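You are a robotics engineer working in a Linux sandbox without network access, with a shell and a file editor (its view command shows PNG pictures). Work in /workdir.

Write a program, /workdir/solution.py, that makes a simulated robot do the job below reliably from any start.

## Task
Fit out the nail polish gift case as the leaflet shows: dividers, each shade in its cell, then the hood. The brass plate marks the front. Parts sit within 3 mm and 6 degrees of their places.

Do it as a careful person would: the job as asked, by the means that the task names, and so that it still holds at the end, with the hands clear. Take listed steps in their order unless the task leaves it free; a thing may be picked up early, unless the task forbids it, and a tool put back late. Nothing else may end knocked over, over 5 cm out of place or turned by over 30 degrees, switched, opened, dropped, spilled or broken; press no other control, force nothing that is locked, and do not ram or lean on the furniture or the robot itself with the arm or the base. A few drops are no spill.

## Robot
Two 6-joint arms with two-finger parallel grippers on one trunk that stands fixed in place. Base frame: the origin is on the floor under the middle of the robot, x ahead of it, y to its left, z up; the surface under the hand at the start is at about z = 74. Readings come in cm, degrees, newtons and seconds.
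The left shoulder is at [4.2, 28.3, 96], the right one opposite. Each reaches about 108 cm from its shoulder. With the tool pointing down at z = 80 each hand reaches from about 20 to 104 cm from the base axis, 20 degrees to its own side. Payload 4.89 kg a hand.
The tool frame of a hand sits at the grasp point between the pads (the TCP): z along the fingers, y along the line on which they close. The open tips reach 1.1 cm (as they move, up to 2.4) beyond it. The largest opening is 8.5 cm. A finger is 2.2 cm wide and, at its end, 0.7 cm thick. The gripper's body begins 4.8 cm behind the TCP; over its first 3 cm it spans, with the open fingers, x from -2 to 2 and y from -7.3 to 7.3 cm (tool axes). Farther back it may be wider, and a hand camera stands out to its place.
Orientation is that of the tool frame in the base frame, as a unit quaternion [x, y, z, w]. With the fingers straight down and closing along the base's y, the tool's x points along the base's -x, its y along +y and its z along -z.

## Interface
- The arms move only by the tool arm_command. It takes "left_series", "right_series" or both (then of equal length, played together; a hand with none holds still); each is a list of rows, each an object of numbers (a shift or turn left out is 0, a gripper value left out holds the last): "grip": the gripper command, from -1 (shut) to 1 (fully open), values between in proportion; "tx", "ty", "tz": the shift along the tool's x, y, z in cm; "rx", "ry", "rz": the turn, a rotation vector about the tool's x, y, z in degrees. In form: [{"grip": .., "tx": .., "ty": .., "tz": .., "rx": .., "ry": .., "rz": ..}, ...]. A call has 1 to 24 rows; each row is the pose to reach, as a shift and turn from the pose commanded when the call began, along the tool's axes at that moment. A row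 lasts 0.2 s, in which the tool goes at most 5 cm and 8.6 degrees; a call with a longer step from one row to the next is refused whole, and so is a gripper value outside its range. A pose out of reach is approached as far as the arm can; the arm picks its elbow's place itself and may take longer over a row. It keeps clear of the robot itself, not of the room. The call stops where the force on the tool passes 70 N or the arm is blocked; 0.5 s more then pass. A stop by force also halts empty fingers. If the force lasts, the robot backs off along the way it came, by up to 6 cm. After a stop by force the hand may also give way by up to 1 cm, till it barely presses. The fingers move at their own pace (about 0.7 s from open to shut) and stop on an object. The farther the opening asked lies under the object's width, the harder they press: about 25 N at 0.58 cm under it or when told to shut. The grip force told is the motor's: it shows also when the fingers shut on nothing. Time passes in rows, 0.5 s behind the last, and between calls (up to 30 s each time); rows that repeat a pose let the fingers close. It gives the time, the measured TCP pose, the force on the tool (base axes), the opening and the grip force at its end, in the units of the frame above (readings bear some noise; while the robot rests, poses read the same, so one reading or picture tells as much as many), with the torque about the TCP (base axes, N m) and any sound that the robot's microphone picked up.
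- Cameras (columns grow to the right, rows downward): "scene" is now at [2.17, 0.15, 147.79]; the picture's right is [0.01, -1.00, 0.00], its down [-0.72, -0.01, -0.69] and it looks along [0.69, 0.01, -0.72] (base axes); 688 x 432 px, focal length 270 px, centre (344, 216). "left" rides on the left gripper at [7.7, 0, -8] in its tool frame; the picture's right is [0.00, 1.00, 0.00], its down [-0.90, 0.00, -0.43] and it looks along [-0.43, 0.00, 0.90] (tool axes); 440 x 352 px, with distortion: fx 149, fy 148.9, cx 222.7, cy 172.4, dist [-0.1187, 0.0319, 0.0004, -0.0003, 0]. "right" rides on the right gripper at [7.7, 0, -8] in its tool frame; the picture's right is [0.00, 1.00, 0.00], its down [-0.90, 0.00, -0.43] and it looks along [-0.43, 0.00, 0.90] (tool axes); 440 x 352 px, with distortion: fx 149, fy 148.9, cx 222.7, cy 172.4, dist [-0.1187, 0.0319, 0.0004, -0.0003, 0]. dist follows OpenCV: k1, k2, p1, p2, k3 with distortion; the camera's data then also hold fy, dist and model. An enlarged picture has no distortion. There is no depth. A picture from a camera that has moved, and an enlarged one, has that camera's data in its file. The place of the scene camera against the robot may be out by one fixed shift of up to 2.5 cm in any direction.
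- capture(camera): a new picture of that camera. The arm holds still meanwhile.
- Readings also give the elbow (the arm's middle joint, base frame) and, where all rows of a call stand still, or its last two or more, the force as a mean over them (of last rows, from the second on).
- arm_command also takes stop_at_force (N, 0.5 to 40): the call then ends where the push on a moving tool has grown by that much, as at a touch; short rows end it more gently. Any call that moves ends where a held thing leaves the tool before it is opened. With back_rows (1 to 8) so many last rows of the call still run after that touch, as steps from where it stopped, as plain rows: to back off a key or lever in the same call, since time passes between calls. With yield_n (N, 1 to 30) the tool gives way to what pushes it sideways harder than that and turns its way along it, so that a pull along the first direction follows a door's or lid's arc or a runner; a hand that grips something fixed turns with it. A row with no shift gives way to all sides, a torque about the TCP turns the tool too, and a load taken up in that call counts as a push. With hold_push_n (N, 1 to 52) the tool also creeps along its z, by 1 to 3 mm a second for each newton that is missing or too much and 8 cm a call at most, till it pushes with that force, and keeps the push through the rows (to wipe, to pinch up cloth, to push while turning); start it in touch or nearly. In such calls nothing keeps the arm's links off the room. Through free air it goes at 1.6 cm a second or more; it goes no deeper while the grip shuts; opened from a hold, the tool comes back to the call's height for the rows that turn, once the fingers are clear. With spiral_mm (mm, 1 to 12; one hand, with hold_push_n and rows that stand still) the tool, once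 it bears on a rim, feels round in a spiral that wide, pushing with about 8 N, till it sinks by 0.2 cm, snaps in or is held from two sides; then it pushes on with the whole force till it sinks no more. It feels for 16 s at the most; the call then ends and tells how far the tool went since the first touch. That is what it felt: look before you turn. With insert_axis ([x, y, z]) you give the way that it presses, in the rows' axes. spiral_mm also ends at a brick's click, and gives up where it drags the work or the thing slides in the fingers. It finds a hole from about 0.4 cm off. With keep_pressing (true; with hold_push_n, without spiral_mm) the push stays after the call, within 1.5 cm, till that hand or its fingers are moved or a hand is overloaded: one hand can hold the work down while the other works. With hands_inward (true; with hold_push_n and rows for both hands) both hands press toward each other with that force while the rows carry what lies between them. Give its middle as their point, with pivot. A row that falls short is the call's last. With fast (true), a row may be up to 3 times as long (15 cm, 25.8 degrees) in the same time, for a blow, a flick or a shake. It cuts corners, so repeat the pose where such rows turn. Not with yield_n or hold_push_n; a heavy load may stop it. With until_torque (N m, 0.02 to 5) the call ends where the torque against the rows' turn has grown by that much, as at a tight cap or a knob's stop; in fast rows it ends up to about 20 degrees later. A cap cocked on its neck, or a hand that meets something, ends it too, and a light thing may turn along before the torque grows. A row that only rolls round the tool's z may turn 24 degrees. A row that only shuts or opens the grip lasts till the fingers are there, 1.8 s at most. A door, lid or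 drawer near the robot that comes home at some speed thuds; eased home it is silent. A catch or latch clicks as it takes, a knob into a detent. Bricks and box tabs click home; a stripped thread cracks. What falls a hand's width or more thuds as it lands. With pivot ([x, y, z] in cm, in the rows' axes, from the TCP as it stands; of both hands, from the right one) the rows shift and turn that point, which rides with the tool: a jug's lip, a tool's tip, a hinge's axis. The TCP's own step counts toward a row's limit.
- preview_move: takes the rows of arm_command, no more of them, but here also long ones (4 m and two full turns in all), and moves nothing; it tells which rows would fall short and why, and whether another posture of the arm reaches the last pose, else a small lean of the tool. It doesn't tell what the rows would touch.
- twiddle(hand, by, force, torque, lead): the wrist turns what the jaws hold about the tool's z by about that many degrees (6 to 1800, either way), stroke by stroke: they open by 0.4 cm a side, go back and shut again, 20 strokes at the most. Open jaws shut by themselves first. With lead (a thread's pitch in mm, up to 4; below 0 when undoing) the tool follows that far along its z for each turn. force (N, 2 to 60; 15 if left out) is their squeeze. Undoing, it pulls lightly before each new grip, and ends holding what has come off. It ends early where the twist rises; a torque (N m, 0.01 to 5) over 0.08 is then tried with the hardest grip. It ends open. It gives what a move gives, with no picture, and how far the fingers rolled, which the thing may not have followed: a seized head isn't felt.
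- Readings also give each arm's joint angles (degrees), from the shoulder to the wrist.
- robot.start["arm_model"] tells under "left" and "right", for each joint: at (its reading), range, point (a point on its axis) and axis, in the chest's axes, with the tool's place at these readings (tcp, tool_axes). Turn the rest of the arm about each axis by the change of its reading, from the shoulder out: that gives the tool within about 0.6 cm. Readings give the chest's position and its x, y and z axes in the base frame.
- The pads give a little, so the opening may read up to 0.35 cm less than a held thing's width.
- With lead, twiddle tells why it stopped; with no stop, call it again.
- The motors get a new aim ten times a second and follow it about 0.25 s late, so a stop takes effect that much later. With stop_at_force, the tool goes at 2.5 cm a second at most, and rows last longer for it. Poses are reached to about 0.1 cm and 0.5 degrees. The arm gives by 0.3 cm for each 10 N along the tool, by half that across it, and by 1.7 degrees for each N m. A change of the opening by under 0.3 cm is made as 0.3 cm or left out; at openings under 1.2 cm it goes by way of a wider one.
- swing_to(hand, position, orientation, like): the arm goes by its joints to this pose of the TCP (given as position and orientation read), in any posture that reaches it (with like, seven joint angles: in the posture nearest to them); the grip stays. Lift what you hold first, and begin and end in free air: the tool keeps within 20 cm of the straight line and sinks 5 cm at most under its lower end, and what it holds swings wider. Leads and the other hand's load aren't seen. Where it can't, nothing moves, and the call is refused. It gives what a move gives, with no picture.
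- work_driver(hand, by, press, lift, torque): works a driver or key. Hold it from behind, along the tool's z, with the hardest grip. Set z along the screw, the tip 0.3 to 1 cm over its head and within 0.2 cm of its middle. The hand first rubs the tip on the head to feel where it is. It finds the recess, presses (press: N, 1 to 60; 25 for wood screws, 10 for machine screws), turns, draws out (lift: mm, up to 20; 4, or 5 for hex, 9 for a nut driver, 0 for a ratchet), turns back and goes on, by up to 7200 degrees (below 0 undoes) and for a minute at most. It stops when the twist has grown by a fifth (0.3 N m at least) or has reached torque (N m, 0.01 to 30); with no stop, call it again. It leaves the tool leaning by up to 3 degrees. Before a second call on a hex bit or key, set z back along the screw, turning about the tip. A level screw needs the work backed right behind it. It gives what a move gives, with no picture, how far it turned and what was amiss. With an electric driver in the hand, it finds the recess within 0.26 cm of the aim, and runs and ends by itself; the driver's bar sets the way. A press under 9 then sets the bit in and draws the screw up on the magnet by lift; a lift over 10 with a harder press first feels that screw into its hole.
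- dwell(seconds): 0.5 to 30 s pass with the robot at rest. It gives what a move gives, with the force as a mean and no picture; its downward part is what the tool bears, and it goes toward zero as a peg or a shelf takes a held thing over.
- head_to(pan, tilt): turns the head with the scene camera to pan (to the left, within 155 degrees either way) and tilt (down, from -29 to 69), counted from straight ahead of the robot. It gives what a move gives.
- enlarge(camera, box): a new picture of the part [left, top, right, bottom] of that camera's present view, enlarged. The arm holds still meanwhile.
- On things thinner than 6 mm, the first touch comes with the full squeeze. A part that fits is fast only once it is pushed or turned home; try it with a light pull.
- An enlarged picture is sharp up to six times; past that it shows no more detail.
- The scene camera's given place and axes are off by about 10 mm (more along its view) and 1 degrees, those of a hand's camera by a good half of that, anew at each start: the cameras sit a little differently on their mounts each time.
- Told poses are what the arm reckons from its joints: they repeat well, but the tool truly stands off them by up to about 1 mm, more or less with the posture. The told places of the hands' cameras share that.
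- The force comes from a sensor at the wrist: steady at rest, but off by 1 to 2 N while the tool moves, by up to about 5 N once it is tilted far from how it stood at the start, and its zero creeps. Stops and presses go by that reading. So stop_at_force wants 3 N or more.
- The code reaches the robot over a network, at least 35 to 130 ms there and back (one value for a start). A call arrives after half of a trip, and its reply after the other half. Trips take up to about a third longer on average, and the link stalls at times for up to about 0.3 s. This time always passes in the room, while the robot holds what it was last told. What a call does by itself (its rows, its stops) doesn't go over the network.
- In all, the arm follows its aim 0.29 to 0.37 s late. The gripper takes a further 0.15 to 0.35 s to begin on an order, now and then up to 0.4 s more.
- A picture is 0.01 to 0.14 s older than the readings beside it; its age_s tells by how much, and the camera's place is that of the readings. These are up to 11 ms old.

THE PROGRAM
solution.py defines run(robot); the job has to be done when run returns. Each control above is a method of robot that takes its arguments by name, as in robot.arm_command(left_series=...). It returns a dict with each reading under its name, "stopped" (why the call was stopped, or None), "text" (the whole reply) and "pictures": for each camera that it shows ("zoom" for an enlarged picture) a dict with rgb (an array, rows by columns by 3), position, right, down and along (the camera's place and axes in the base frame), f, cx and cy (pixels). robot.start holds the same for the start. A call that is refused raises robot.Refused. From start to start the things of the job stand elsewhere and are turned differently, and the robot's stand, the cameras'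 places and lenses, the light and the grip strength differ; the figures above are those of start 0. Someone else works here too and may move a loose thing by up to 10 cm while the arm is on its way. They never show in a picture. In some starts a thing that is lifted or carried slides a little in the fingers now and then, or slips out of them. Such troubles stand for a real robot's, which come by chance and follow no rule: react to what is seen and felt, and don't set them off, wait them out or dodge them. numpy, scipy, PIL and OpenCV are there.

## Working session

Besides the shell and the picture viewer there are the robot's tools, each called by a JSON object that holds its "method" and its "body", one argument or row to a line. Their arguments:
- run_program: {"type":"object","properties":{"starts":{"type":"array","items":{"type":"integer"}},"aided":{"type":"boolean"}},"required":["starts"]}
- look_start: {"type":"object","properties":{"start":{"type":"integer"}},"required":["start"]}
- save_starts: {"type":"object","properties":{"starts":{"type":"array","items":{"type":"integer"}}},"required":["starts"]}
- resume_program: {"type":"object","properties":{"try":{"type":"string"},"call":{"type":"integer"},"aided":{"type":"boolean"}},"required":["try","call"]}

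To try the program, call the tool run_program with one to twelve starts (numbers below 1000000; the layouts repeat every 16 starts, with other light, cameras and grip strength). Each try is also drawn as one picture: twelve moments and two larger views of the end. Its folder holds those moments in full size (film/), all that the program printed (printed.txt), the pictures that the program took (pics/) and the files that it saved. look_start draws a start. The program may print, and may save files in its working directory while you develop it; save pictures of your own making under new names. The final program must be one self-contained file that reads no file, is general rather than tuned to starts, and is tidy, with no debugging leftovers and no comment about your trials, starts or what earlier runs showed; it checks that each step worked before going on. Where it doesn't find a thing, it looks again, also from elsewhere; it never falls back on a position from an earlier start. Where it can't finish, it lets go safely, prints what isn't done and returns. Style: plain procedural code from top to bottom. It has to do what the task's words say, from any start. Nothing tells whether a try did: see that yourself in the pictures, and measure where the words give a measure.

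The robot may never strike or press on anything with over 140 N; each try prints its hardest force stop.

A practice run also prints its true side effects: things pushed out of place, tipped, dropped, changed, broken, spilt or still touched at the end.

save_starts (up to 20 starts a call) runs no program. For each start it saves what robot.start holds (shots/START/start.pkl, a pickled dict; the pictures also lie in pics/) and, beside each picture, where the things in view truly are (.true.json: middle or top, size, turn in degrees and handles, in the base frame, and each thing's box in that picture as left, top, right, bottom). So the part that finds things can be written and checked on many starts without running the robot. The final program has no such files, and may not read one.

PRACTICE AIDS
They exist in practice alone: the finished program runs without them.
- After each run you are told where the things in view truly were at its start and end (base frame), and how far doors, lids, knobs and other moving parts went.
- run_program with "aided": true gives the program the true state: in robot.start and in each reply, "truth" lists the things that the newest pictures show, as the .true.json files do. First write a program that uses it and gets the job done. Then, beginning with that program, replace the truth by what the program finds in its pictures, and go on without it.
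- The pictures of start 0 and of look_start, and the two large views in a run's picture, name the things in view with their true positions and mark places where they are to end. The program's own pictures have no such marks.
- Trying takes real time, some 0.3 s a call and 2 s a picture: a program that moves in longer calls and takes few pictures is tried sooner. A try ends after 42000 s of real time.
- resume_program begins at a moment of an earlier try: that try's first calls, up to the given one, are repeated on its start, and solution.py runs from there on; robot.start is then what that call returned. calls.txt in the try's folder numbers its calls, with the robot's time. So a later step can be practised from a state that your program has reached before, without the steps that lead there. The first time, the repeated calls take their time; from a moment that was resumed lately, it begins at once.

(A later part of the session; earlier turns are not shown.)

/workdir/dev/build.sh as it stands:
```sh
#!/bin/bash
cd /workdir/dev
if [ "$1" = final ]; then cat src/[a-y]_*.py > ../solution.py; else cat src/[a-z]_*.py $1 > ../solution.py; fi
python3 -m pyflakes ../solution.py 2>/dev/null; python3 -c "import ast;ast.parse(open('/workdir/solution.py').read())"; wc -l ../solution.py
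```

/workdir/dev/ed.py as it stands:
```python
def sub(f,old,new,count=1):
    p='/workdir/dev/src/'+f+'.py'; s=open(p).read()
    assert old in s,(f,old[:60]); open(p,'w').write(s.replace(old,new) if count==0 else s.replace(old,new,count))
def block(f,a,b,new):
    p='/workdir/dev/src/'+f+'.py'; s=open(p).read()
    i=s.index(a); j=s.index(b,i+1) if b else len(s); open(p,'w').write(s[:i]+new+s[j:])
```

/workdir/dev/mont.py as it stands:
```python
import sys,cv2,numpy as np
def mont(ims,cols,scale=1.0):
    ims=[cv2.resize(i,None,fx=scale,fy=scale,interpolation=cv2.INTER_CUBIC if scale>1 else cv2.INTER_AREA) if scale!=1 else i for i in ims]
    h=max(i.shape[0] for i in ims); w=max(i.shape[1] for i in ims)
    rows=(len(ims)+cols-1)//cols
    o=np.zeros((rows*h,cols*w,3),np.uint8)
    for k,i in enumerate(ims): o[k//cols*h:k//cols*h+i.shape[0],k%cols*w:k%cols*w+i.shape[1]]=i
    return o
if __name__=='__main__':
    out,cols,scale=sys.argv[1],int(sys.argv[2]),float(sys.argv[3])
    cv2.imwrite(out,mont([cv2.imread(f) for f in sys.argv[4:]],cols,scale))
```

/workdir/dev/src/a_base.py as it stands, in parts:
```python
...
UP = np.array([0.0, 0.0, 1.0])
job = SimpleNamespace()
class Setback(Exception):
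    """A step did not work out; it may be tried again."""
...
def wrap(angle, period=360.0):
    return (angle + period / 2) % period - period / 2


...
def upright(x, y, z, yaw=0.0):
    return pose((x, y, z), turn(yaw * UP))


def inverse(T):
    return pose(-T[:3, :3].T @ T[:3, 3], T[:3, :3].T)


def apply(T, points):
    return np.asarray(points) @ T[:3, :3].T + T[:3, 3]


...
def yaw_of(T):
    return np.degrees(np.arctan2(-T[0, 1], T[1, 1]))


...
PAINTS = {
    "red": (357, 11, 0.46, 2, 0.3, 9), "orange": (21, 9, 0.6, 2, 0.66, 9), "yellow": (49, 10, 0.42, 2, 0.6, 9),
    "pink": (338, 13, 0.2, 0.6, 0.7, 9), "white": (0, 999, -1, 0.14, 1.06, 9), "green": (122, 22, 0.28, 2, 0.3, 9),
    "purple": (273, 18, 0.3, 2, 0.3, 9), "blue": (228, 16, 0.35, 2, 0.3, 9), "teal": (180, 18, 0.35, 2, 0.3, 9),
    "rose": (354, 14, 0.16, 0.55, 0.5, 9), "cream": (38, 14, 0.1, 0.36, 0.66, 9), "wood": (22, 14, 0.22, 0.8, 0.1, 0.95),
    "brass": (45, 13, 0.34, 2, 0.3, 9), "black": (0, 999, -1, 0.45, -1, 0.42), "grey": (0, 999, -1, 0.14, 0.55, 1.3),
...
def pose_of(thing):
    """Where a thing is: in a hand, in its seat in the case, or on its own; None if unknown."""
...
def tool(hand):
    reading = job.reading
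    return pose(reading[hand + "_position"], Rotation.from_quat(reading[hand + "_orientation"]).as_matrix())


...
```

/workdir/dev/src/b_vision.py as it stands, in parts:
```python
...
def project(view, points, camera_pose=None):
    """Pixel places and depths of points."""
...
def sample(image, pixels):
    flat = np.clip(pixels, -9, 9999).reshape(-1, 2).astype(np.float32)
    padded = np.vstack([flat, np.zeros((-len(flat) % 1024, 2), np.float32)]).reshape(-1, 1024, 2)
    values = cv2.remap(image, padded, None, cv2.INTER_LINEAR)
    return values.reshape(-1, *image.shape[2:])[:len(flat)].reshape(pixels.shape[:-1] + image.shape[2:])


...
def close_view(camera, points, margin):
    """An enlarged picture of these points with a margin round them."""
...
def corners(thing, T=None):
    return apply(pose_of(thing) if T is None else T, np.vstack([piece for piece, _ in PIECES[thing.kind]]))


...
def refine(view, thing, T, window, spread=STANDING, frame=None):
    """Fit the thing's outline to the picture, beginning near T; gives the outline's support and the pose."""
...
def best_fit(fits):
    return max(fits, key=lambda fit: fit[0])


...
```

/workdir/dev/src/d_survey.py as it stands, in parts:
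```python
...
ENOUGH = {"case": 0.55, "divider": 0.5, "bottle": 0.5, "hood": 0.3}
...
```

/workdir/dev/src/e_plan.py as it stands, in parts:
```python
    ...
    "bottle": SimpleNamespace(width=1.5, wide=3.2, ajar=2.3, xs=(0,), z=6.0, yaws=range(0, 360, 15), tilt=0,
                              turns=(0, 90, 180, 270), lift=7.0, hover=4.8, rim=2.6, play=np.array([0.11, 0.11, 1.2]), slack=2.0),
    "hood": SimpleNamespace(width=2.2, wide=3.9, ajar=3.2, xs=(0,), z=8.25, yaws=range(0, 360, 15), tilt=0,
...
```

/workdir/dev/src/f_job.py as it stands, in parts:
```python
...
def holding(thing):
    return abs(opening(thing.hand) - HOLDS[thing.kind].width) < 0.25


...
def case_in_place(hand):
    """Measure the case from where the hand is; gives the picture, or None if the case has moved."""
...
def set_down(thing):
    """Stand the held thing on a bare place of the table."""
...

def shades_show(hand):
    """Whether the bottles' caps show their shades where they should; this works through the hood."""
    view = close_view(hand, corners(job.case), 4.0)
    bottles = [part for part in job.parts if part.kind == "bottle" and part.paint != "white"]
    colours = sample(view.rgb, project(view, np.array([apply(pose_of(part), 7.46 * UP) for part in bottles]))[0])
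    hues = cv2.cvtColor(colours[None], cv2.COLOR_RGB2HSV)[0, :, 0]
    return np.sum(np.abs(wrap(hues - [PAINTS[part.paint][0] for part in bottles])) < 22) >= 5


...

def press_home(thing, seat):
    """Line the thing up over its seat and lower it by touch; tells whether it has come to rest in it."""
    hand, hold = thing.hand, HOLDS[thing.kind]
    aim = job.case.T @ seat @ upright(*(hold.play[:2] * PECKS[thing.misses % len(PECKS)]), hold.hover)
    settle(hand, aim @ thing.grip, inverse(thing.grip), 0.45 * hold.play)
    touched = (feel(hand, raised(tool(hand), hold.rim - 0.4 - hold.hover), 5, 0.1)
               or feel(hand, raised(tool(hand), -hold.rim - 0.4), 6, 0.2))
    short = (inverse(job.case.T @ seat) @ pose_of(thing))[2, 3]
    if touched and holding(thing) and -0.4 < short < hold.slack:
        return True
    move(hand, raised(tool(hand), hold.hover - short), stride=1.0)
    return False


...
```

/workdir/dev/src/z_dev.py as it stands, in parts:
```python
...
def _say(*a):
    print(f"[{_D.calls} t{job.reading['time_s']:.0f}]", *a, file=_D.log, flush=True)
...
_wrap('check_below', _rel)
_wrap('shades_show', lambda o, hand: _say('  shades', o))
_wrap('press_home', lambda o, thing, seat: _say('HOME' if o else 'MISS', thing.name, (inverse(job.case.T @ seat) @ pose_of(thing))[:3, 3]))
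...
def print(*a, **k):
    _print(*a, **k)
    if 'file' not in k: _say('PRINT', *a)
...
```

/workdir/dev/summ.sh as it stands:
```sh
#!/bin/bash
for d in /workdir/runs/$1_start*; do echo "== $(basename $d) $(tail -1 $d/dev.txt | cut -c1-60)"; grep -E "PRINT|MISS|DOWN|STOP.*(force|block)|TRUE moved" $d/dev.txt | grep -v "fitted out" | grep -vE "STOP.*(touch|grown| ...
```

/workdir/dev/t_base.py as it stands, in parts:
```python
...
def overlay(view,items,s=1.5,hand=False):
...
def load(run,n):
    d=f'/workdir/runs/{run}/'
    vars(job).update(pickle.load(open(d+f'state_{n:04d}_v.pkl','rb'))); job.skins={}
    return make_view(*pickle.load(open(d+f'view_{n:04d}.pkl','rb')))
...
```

View /tmp/m.png

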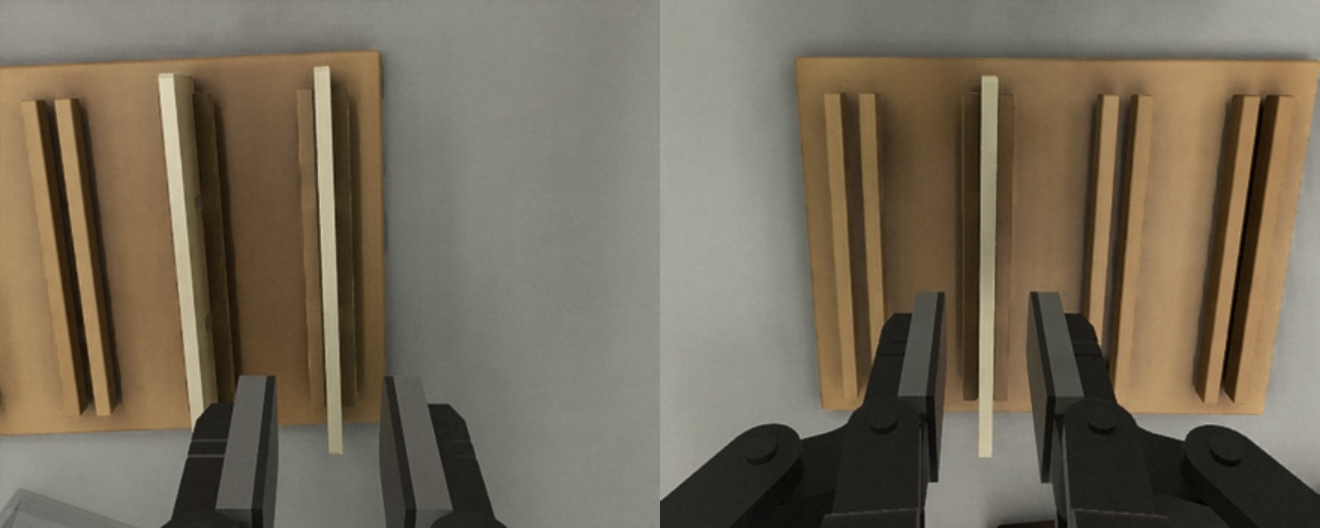

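```bash
cd /workdir/dev; cat > t_hood2.py <<'E'
from t_base import *
import re,os
ims=[]
for d in sorted(glob.glob('/workdir/runs/01[12]_start*')):
    run=os.path.basename(d)
    for l in open(d+'/dev.txt'):
        if 'TRUE held clear' in l:
            n=int(l[1:].split()[0]); dy=float(l.split('dyaw')[1].split()[0])
            try: v=load(run,n)
            except FileNotFoundError: continue
            th=job.hood; T=v.tool@inverse(th.grip)
            fits=[refine(v,th,T@upright(0,0,0,y),0.4,[0.04,0.04,0.1,0.2,0.2,4],T) for y in (0,-3,3,-6,6)]
            s,F=best_fit(fits)
            print(run,n,'true',dy,'z',round(T[2,3],1),'best',round(s,2),round(yaw_of(inverse(T)@F),2),(inverse(T)@F)[:3,3],[(round(float(s),2),round(float(yaw_of(inverse(T)@F)),1)) for s,F in fits])
            if run in('012_start18','011_start13') and len(ims)<4: ims.append(overlay(v,[(th,F)],1.2))
for i,im in enumerate(ims): cv2.imwrite(f'/tmp/d{i}.png',im)
E
python3 t_hood2.py; python3 mont.py /tmp/m.png 2 1 /tmp/d[0-3].png
```

```text
011_start10 385 true 0.4 z 85.5 best 0.81 0.04 [-0.   -0.04 -0.  ] [(0.81, 0.0), (0.81, 0.0), (0.81, 0.0), (0.8, 0.0), (0.81, 0.0)]
011_start10 388 true -0.1 z 78.7 best 0.8 0.09 [-0.02 -0.05 -0.01] [(0.8, 0.1), (0.78, 0.1), (0.79, 0.1), (0.79, 0.1), (0.78, 0.1)]
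011_start12 505 true -0.2 z 85.6 best 0.83 0.05 [0.05 0.01 0.05] [(0.82, 0.1), (0.82, 0.0), (0.83, 0.1), (0.83, 0.0), (0.82, 0.1)]
011_start12 508 true 0.3 z 78.9 best 0.79 0.03 [ 0.05 -0.02 -0.  ] [(0.79, 0.0), (0.79, 0.0), (0.79, 0.0), (0.79, 0.0), (0.79, 0.0)]
011_start13 351 true 0.3 z 85.7 best 0.79 0.03 [-0.07  0.05  0.02] [(0.79, 0.0), (0.79, 0.0), (0.79, 0.0), (0.79, 0.0), (0.79, 0.0)]
011_start13 354 true 0.2 z 78.8 best 0.65 -0.05 [-0.07  0.05  0.03] [(0.64, -0.0), (0.65, -0.0), (0.64, -0.0), (0.64, -0.1), (0.64, -0.0)]
011_start5 362 true 0.2 z 85.6 best 0.71 -0.09 [-0.04  0.06  0.  ] [(0.7, -0.1), (0.71, -0.1), (0.7, -0.1), (0.71, -0.1), (0.69, -0.1)]
011_start5 365 true 0.2 z 78.8 best 0.74 -0.31 [ 0.02  0.02 -0.01] [(0.72, -0.3), (0.71, -0.3), (0.74, -0.3), (0.72, -0.3), (0.73, -0.3)]
011_start8 348 true -0.4 z 85.6 best 0.76 0.11 [ 0.   -0.04  0.03] [(0.75, 0.1), (0.74, 0.1), (0.74, 0.1), (0.75, 0.1), (0.76, 0.1)]
011_start8 351 true 0.1 z 78.9 best 0.64 0.11 [ 0.01 -0.03  0.03] [(0.63, 0.1), (0.64, 0.1), (0.64, 0.1), (0.63, 0.1), (0.63, 0.1)]
012_start16 349 true -0.2 z 85.6 best 0.87 0.03 [-0.02  0.01  0.01] [(0.87, 0.0), (0.86, 0.0), (0.87, 0.0), (0.87, 0.0), (0.86, 0.0)]
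012_start16 352 true 0.3 z 78.9 best 0.71 0.05 [ 0.04  0.01 -0.  ] [(0.71, 0.0), (0.71, 0.1), (0.71, 0.1), (0.7, 0.0), (0.71, 0.1)]
012_start17 339 true -0.5 z 85.7 best 0.78 -0.1 [ 0.02 -0.02 -0.02] [(0.78, -0.1), (0.77, -0.1), (0.78, -0.1), (0.78, -0.1), (0.77, -0.1)]
012_start17 342 true 0.0 z 78.8 best 0.74 -0.06 [ 0.02 -0.   -0.06] [(0.74, -0.1), (0.74, -0.1), (0.74, -0.1), (0.74, -0.1), (0.74, -0.1)]
012_start18 368 true -3.7 z 85.6 best 0.65 -3.54 [ 0.05 -0.01 -0.05] [(0.65, -3.5), (0.64, -3.6), (0.64, -3.5), (0.64, -3.5), (0.64, -3.5)]
012_start18 371 true -4.2 z 78.8 best 0.59 -3.54 [ 0.05 -0.01 -0.07] [(0.58, -3.5), (0.59, -3.5), (0.59, -3.5), (0.58, -3.5), (0.24, 4.1)]
012_start18 377 true -3.7 z 78.8 best 0.61 -3.53 [ 0.05 -0.03 -0.06] [(0.6, -3.5), (0.61, -3.5), (0.61, -3.5), (0.6, -3.5), (0.24, 5.3)]
012_start18 383 true -3.7 z 78.9 best 0.6 -3.5 [ 0.06 -0.03 -0.03] [(0.59, -3.5), (0.6, -3.5), (0.6, -3.5), (0.6, -3.5), (0.6, -3.5)]
012_start18 390 true -3.8 z 78.8 best 0.61 -3.61 [ 0.03 -0.03 -0.1 ] [(0.61, -3.6), (0.61, -3.6), (0.61, -3.6), (0.61, -3.6), (0.25, 5.3)]
012_start18 396 true -3.8 z 78.8 best 0.61 -3.59 [ 0.04 -0.02 -0.07] [(0.61, -3.6), (0.61, -3.6), (0.6, -3.6), (0.61, -3.6), (0.23, 4.9)]
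012_start18 419 true 0.2 z 85.7 best 0.83 -0.05 [-0.02 -0.04  0.04] [(0.82, -0.0), (0.82, -0.0), (0.82, -0.0), (0.83, -0.1), (0.82, -0.0)]
012_start18 422 true 0.2 z 78.8 best 0.56 -0.01 [ 0.02 -0.02  0.02] [(0.54, -0.0), (0.56, -0.0), (0.55, -0.0), (0.56, -0.0), (0.55, 0.0)]
012_start27 398 true -0.5 z 85.6 best 0.77 0.01 [-0.   -0.    0.02] [(0.76, 0.0), (0.76, 0.0), (0.77, 0.0), (0.76, 0.0), (0.76, 0.0)]
012_start27 401 true -0.5 z 78.8 best 0.62 0.01 [ 0.04 -0.01 -0.  ] [(0.62, 0.0), (0.62, 0.0), (0.62, 0.0), (0.62, 0.0), (0.62, 0.0)]
012_start30 347 true -0.1 z 85.6 best 0.86 -0.27 [ 0.04  0.   -0.  ] [(0.85, -0.3), (0.86, -0.3), (0.86, -0.3), (0.85, -0.3), (0.85, -0.3)]
012_start30 350 true 0.0 z 78.8 best 0.66 -0.12 [ 0.02  0.   -0.01] [(0.65, -0.1), (0.59, -0.1), (0.56, -0.1), (0.64, -0.1), (0.66, -0.1)]
012_start31 349 true -0.6 z 85.7 best 0.84 -0.07 [ 0.06 -0.01  0.05] [(0.84, -0.1), (0.84, -0.1), (0.84, -0.1), (0.84, -0.1), (0.84, -0.1)]
012_start31 352 true -0.6 z 78.9 best 0.8 -0.06 [ 0.02 -0.01  0.  ] [(0.8, -0.1), (0.8, -0.1), (0.8, -0.1), (0.78, -0.1), (0.8, -0.1)]
```

View /tmp/m.png

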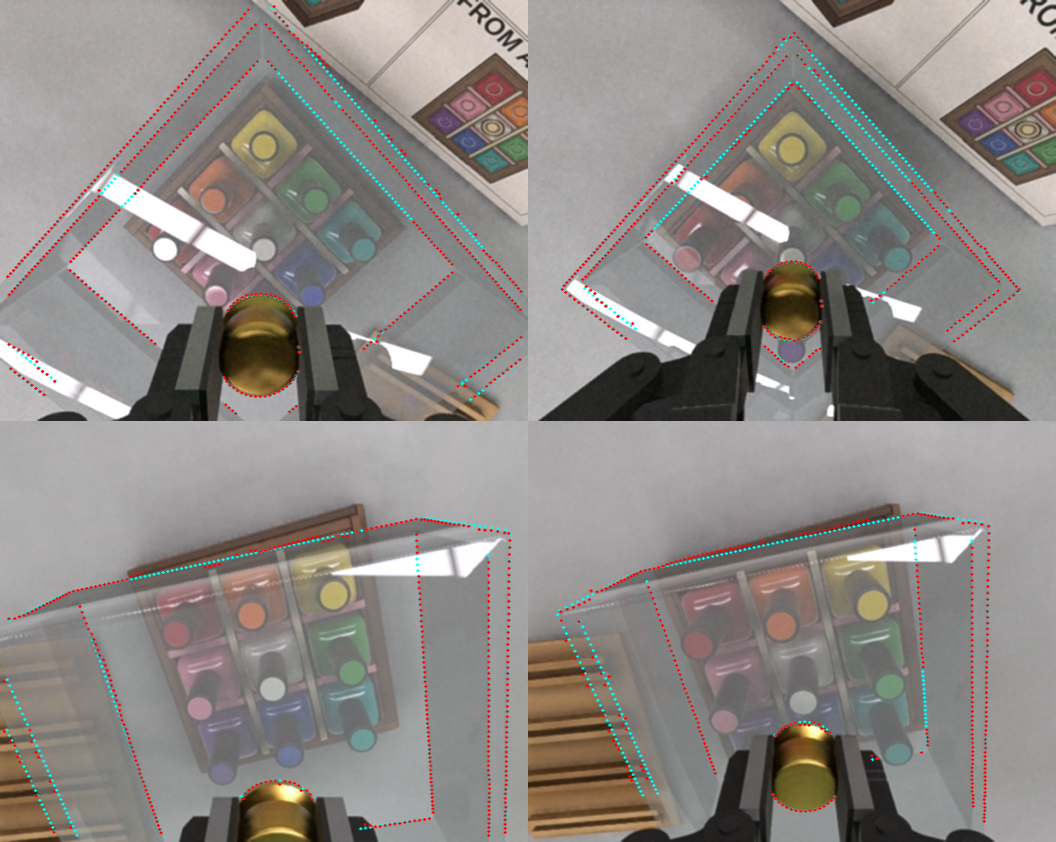

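```bash
cd /workdir/dev; python3 - <<'E'
from ed import *
sub('e_plan','lift=7.0, hover=4.8, rim=2.6, play=np.array([0.11, 0.11, 1.2]), slack=2.0','lift=7.0, hover=5.3, rim=2.6, play=np.array([0.11, 0.11, 1.2]), slack=2.25')
block('f_job','def shades_show','def press_home','''def shades_show(view):
    """Whether the bottles' caps show their shades where they should; this works through the hood."""
    bottles = [part for part in job.parts if part.kind == "bottle" and part.paint != "white"]
    colours = sample(view.rgb, project(view, np.array([apply(pose_of(part), 7.46 * UP) for part in bottles]))[0])
    hues = cv2.cvtColor(colours[None], cv2.COLOR_RGB2HSV)[0, :, 0]
    return np.sum(np.abs(wrap(hues - [PAINTS[part.paint][0] for part in bottles])) < 22) >= 5


def measure_divider(thing, view):
    """Learn how a held divider lies across the fingers; how far it reaches out is known from taking it."""
    T = view.tool @ inverse(thing.grip)
    share, seen = refine(view, thing, T, 0.25, [0.1, 0.03, 1e-3, 1e-3, 1e-3, 0.15], T)
    off = inverse(T) @ seen
    if share > ENOUGH["divider"] and abs(off[1, 3]) < 0.12:
        thing.grip = inverse(upright(0, off[1, 3], 0, yaw_of(off))) @ thing.grip


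def measure_hood(view):
    """Learn how far the hood has turned about its round knob in the fingers."""
    T = view.tool @ inverse(job.hood.grip)
    share, seen = best_fit(refine(view, job.hood, T @ upright(0, 0, 0, yaw), 0.4, [0.04, 0.04, 0.1, 0.2, 0.2, 4], T)
                           for yaw in (0, -5, 5))
    if share > 0.45:
        job.hood.grip = upright(0, 0, 0, -yaw_of(inverse(T) @ seen)) @ job.hood.grip


def check_below(thing):
    """Make sure that the thing is still in the fingers, and the case still under it."""
    if not holding(thing):
        raise Setback("it has slipped out of the fingers")
    if thing is job.hood:
        view = close_view(thing.hand, corners(job.case), 4.0)
        if not shades_show(view):
            set_down(thing)
            raise Setback("the case has moved")
        measure_hood(view)
        return
    view = case_in_place(thing.hand)
    if not view:
        raise Setback("the case has moved")
    if thing.kind == "divider":
        measure_divider(thing, view)


''')
sub('z_dev',"lambda o, hand: _say('  shades', o)","lambda o, view: _say('  shades', o)")
E
python3 - <<'E'
import glob,json,pickle,os,numpy as np
for d in sorted(glob.glob('/workdir/runs/01[012]_start*')):
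    n=int(d.split('start')[1])%16
    tr={}
    for f in glob.glob(f'/workdir/shots/{n}/**/*.true.json',recursive=True):
        j=json.load(open(f)); 
        for t in (j if isinstance(j,list) else j.get('things',j.get('truth'))):
            if 'divider' not in t['name']: tr[t['name']]=np.array(t.get('centre',t.get('middle')))
    first={}
    for f in sorted(glob.glob(d+'/state_*_v.pkl'))[:40]:
        for t in pickle.load(open(f,'rb')).get('truth') or []:
            first.setdefault(t['name'],np.array(t['centre']))
    print(os.path.basename(d),len(first),[(k,tr[k],first[k]) for k in tr if k in first and np.linalg.norm(tr[k]-first[k])>0.3])
E
```

```text
010_start4 0 []
010_start5 0 []
010_start6 0 []
010_start7 0 []
010_start8 0 []
010_start9 0 []
011_start10 14 []
011_start12 14 []
011_start13 14 []
011_start5 14 []
011_start8 14 []
012_start16 14 []
012_start17 14 []
012_start18 14 []
012_start27 14 []
012_start30 14 []
012_start31 14 []
```

```bash
cd /workdir/dev; ./build.sh
```

```text
1501 ../solution.py
```

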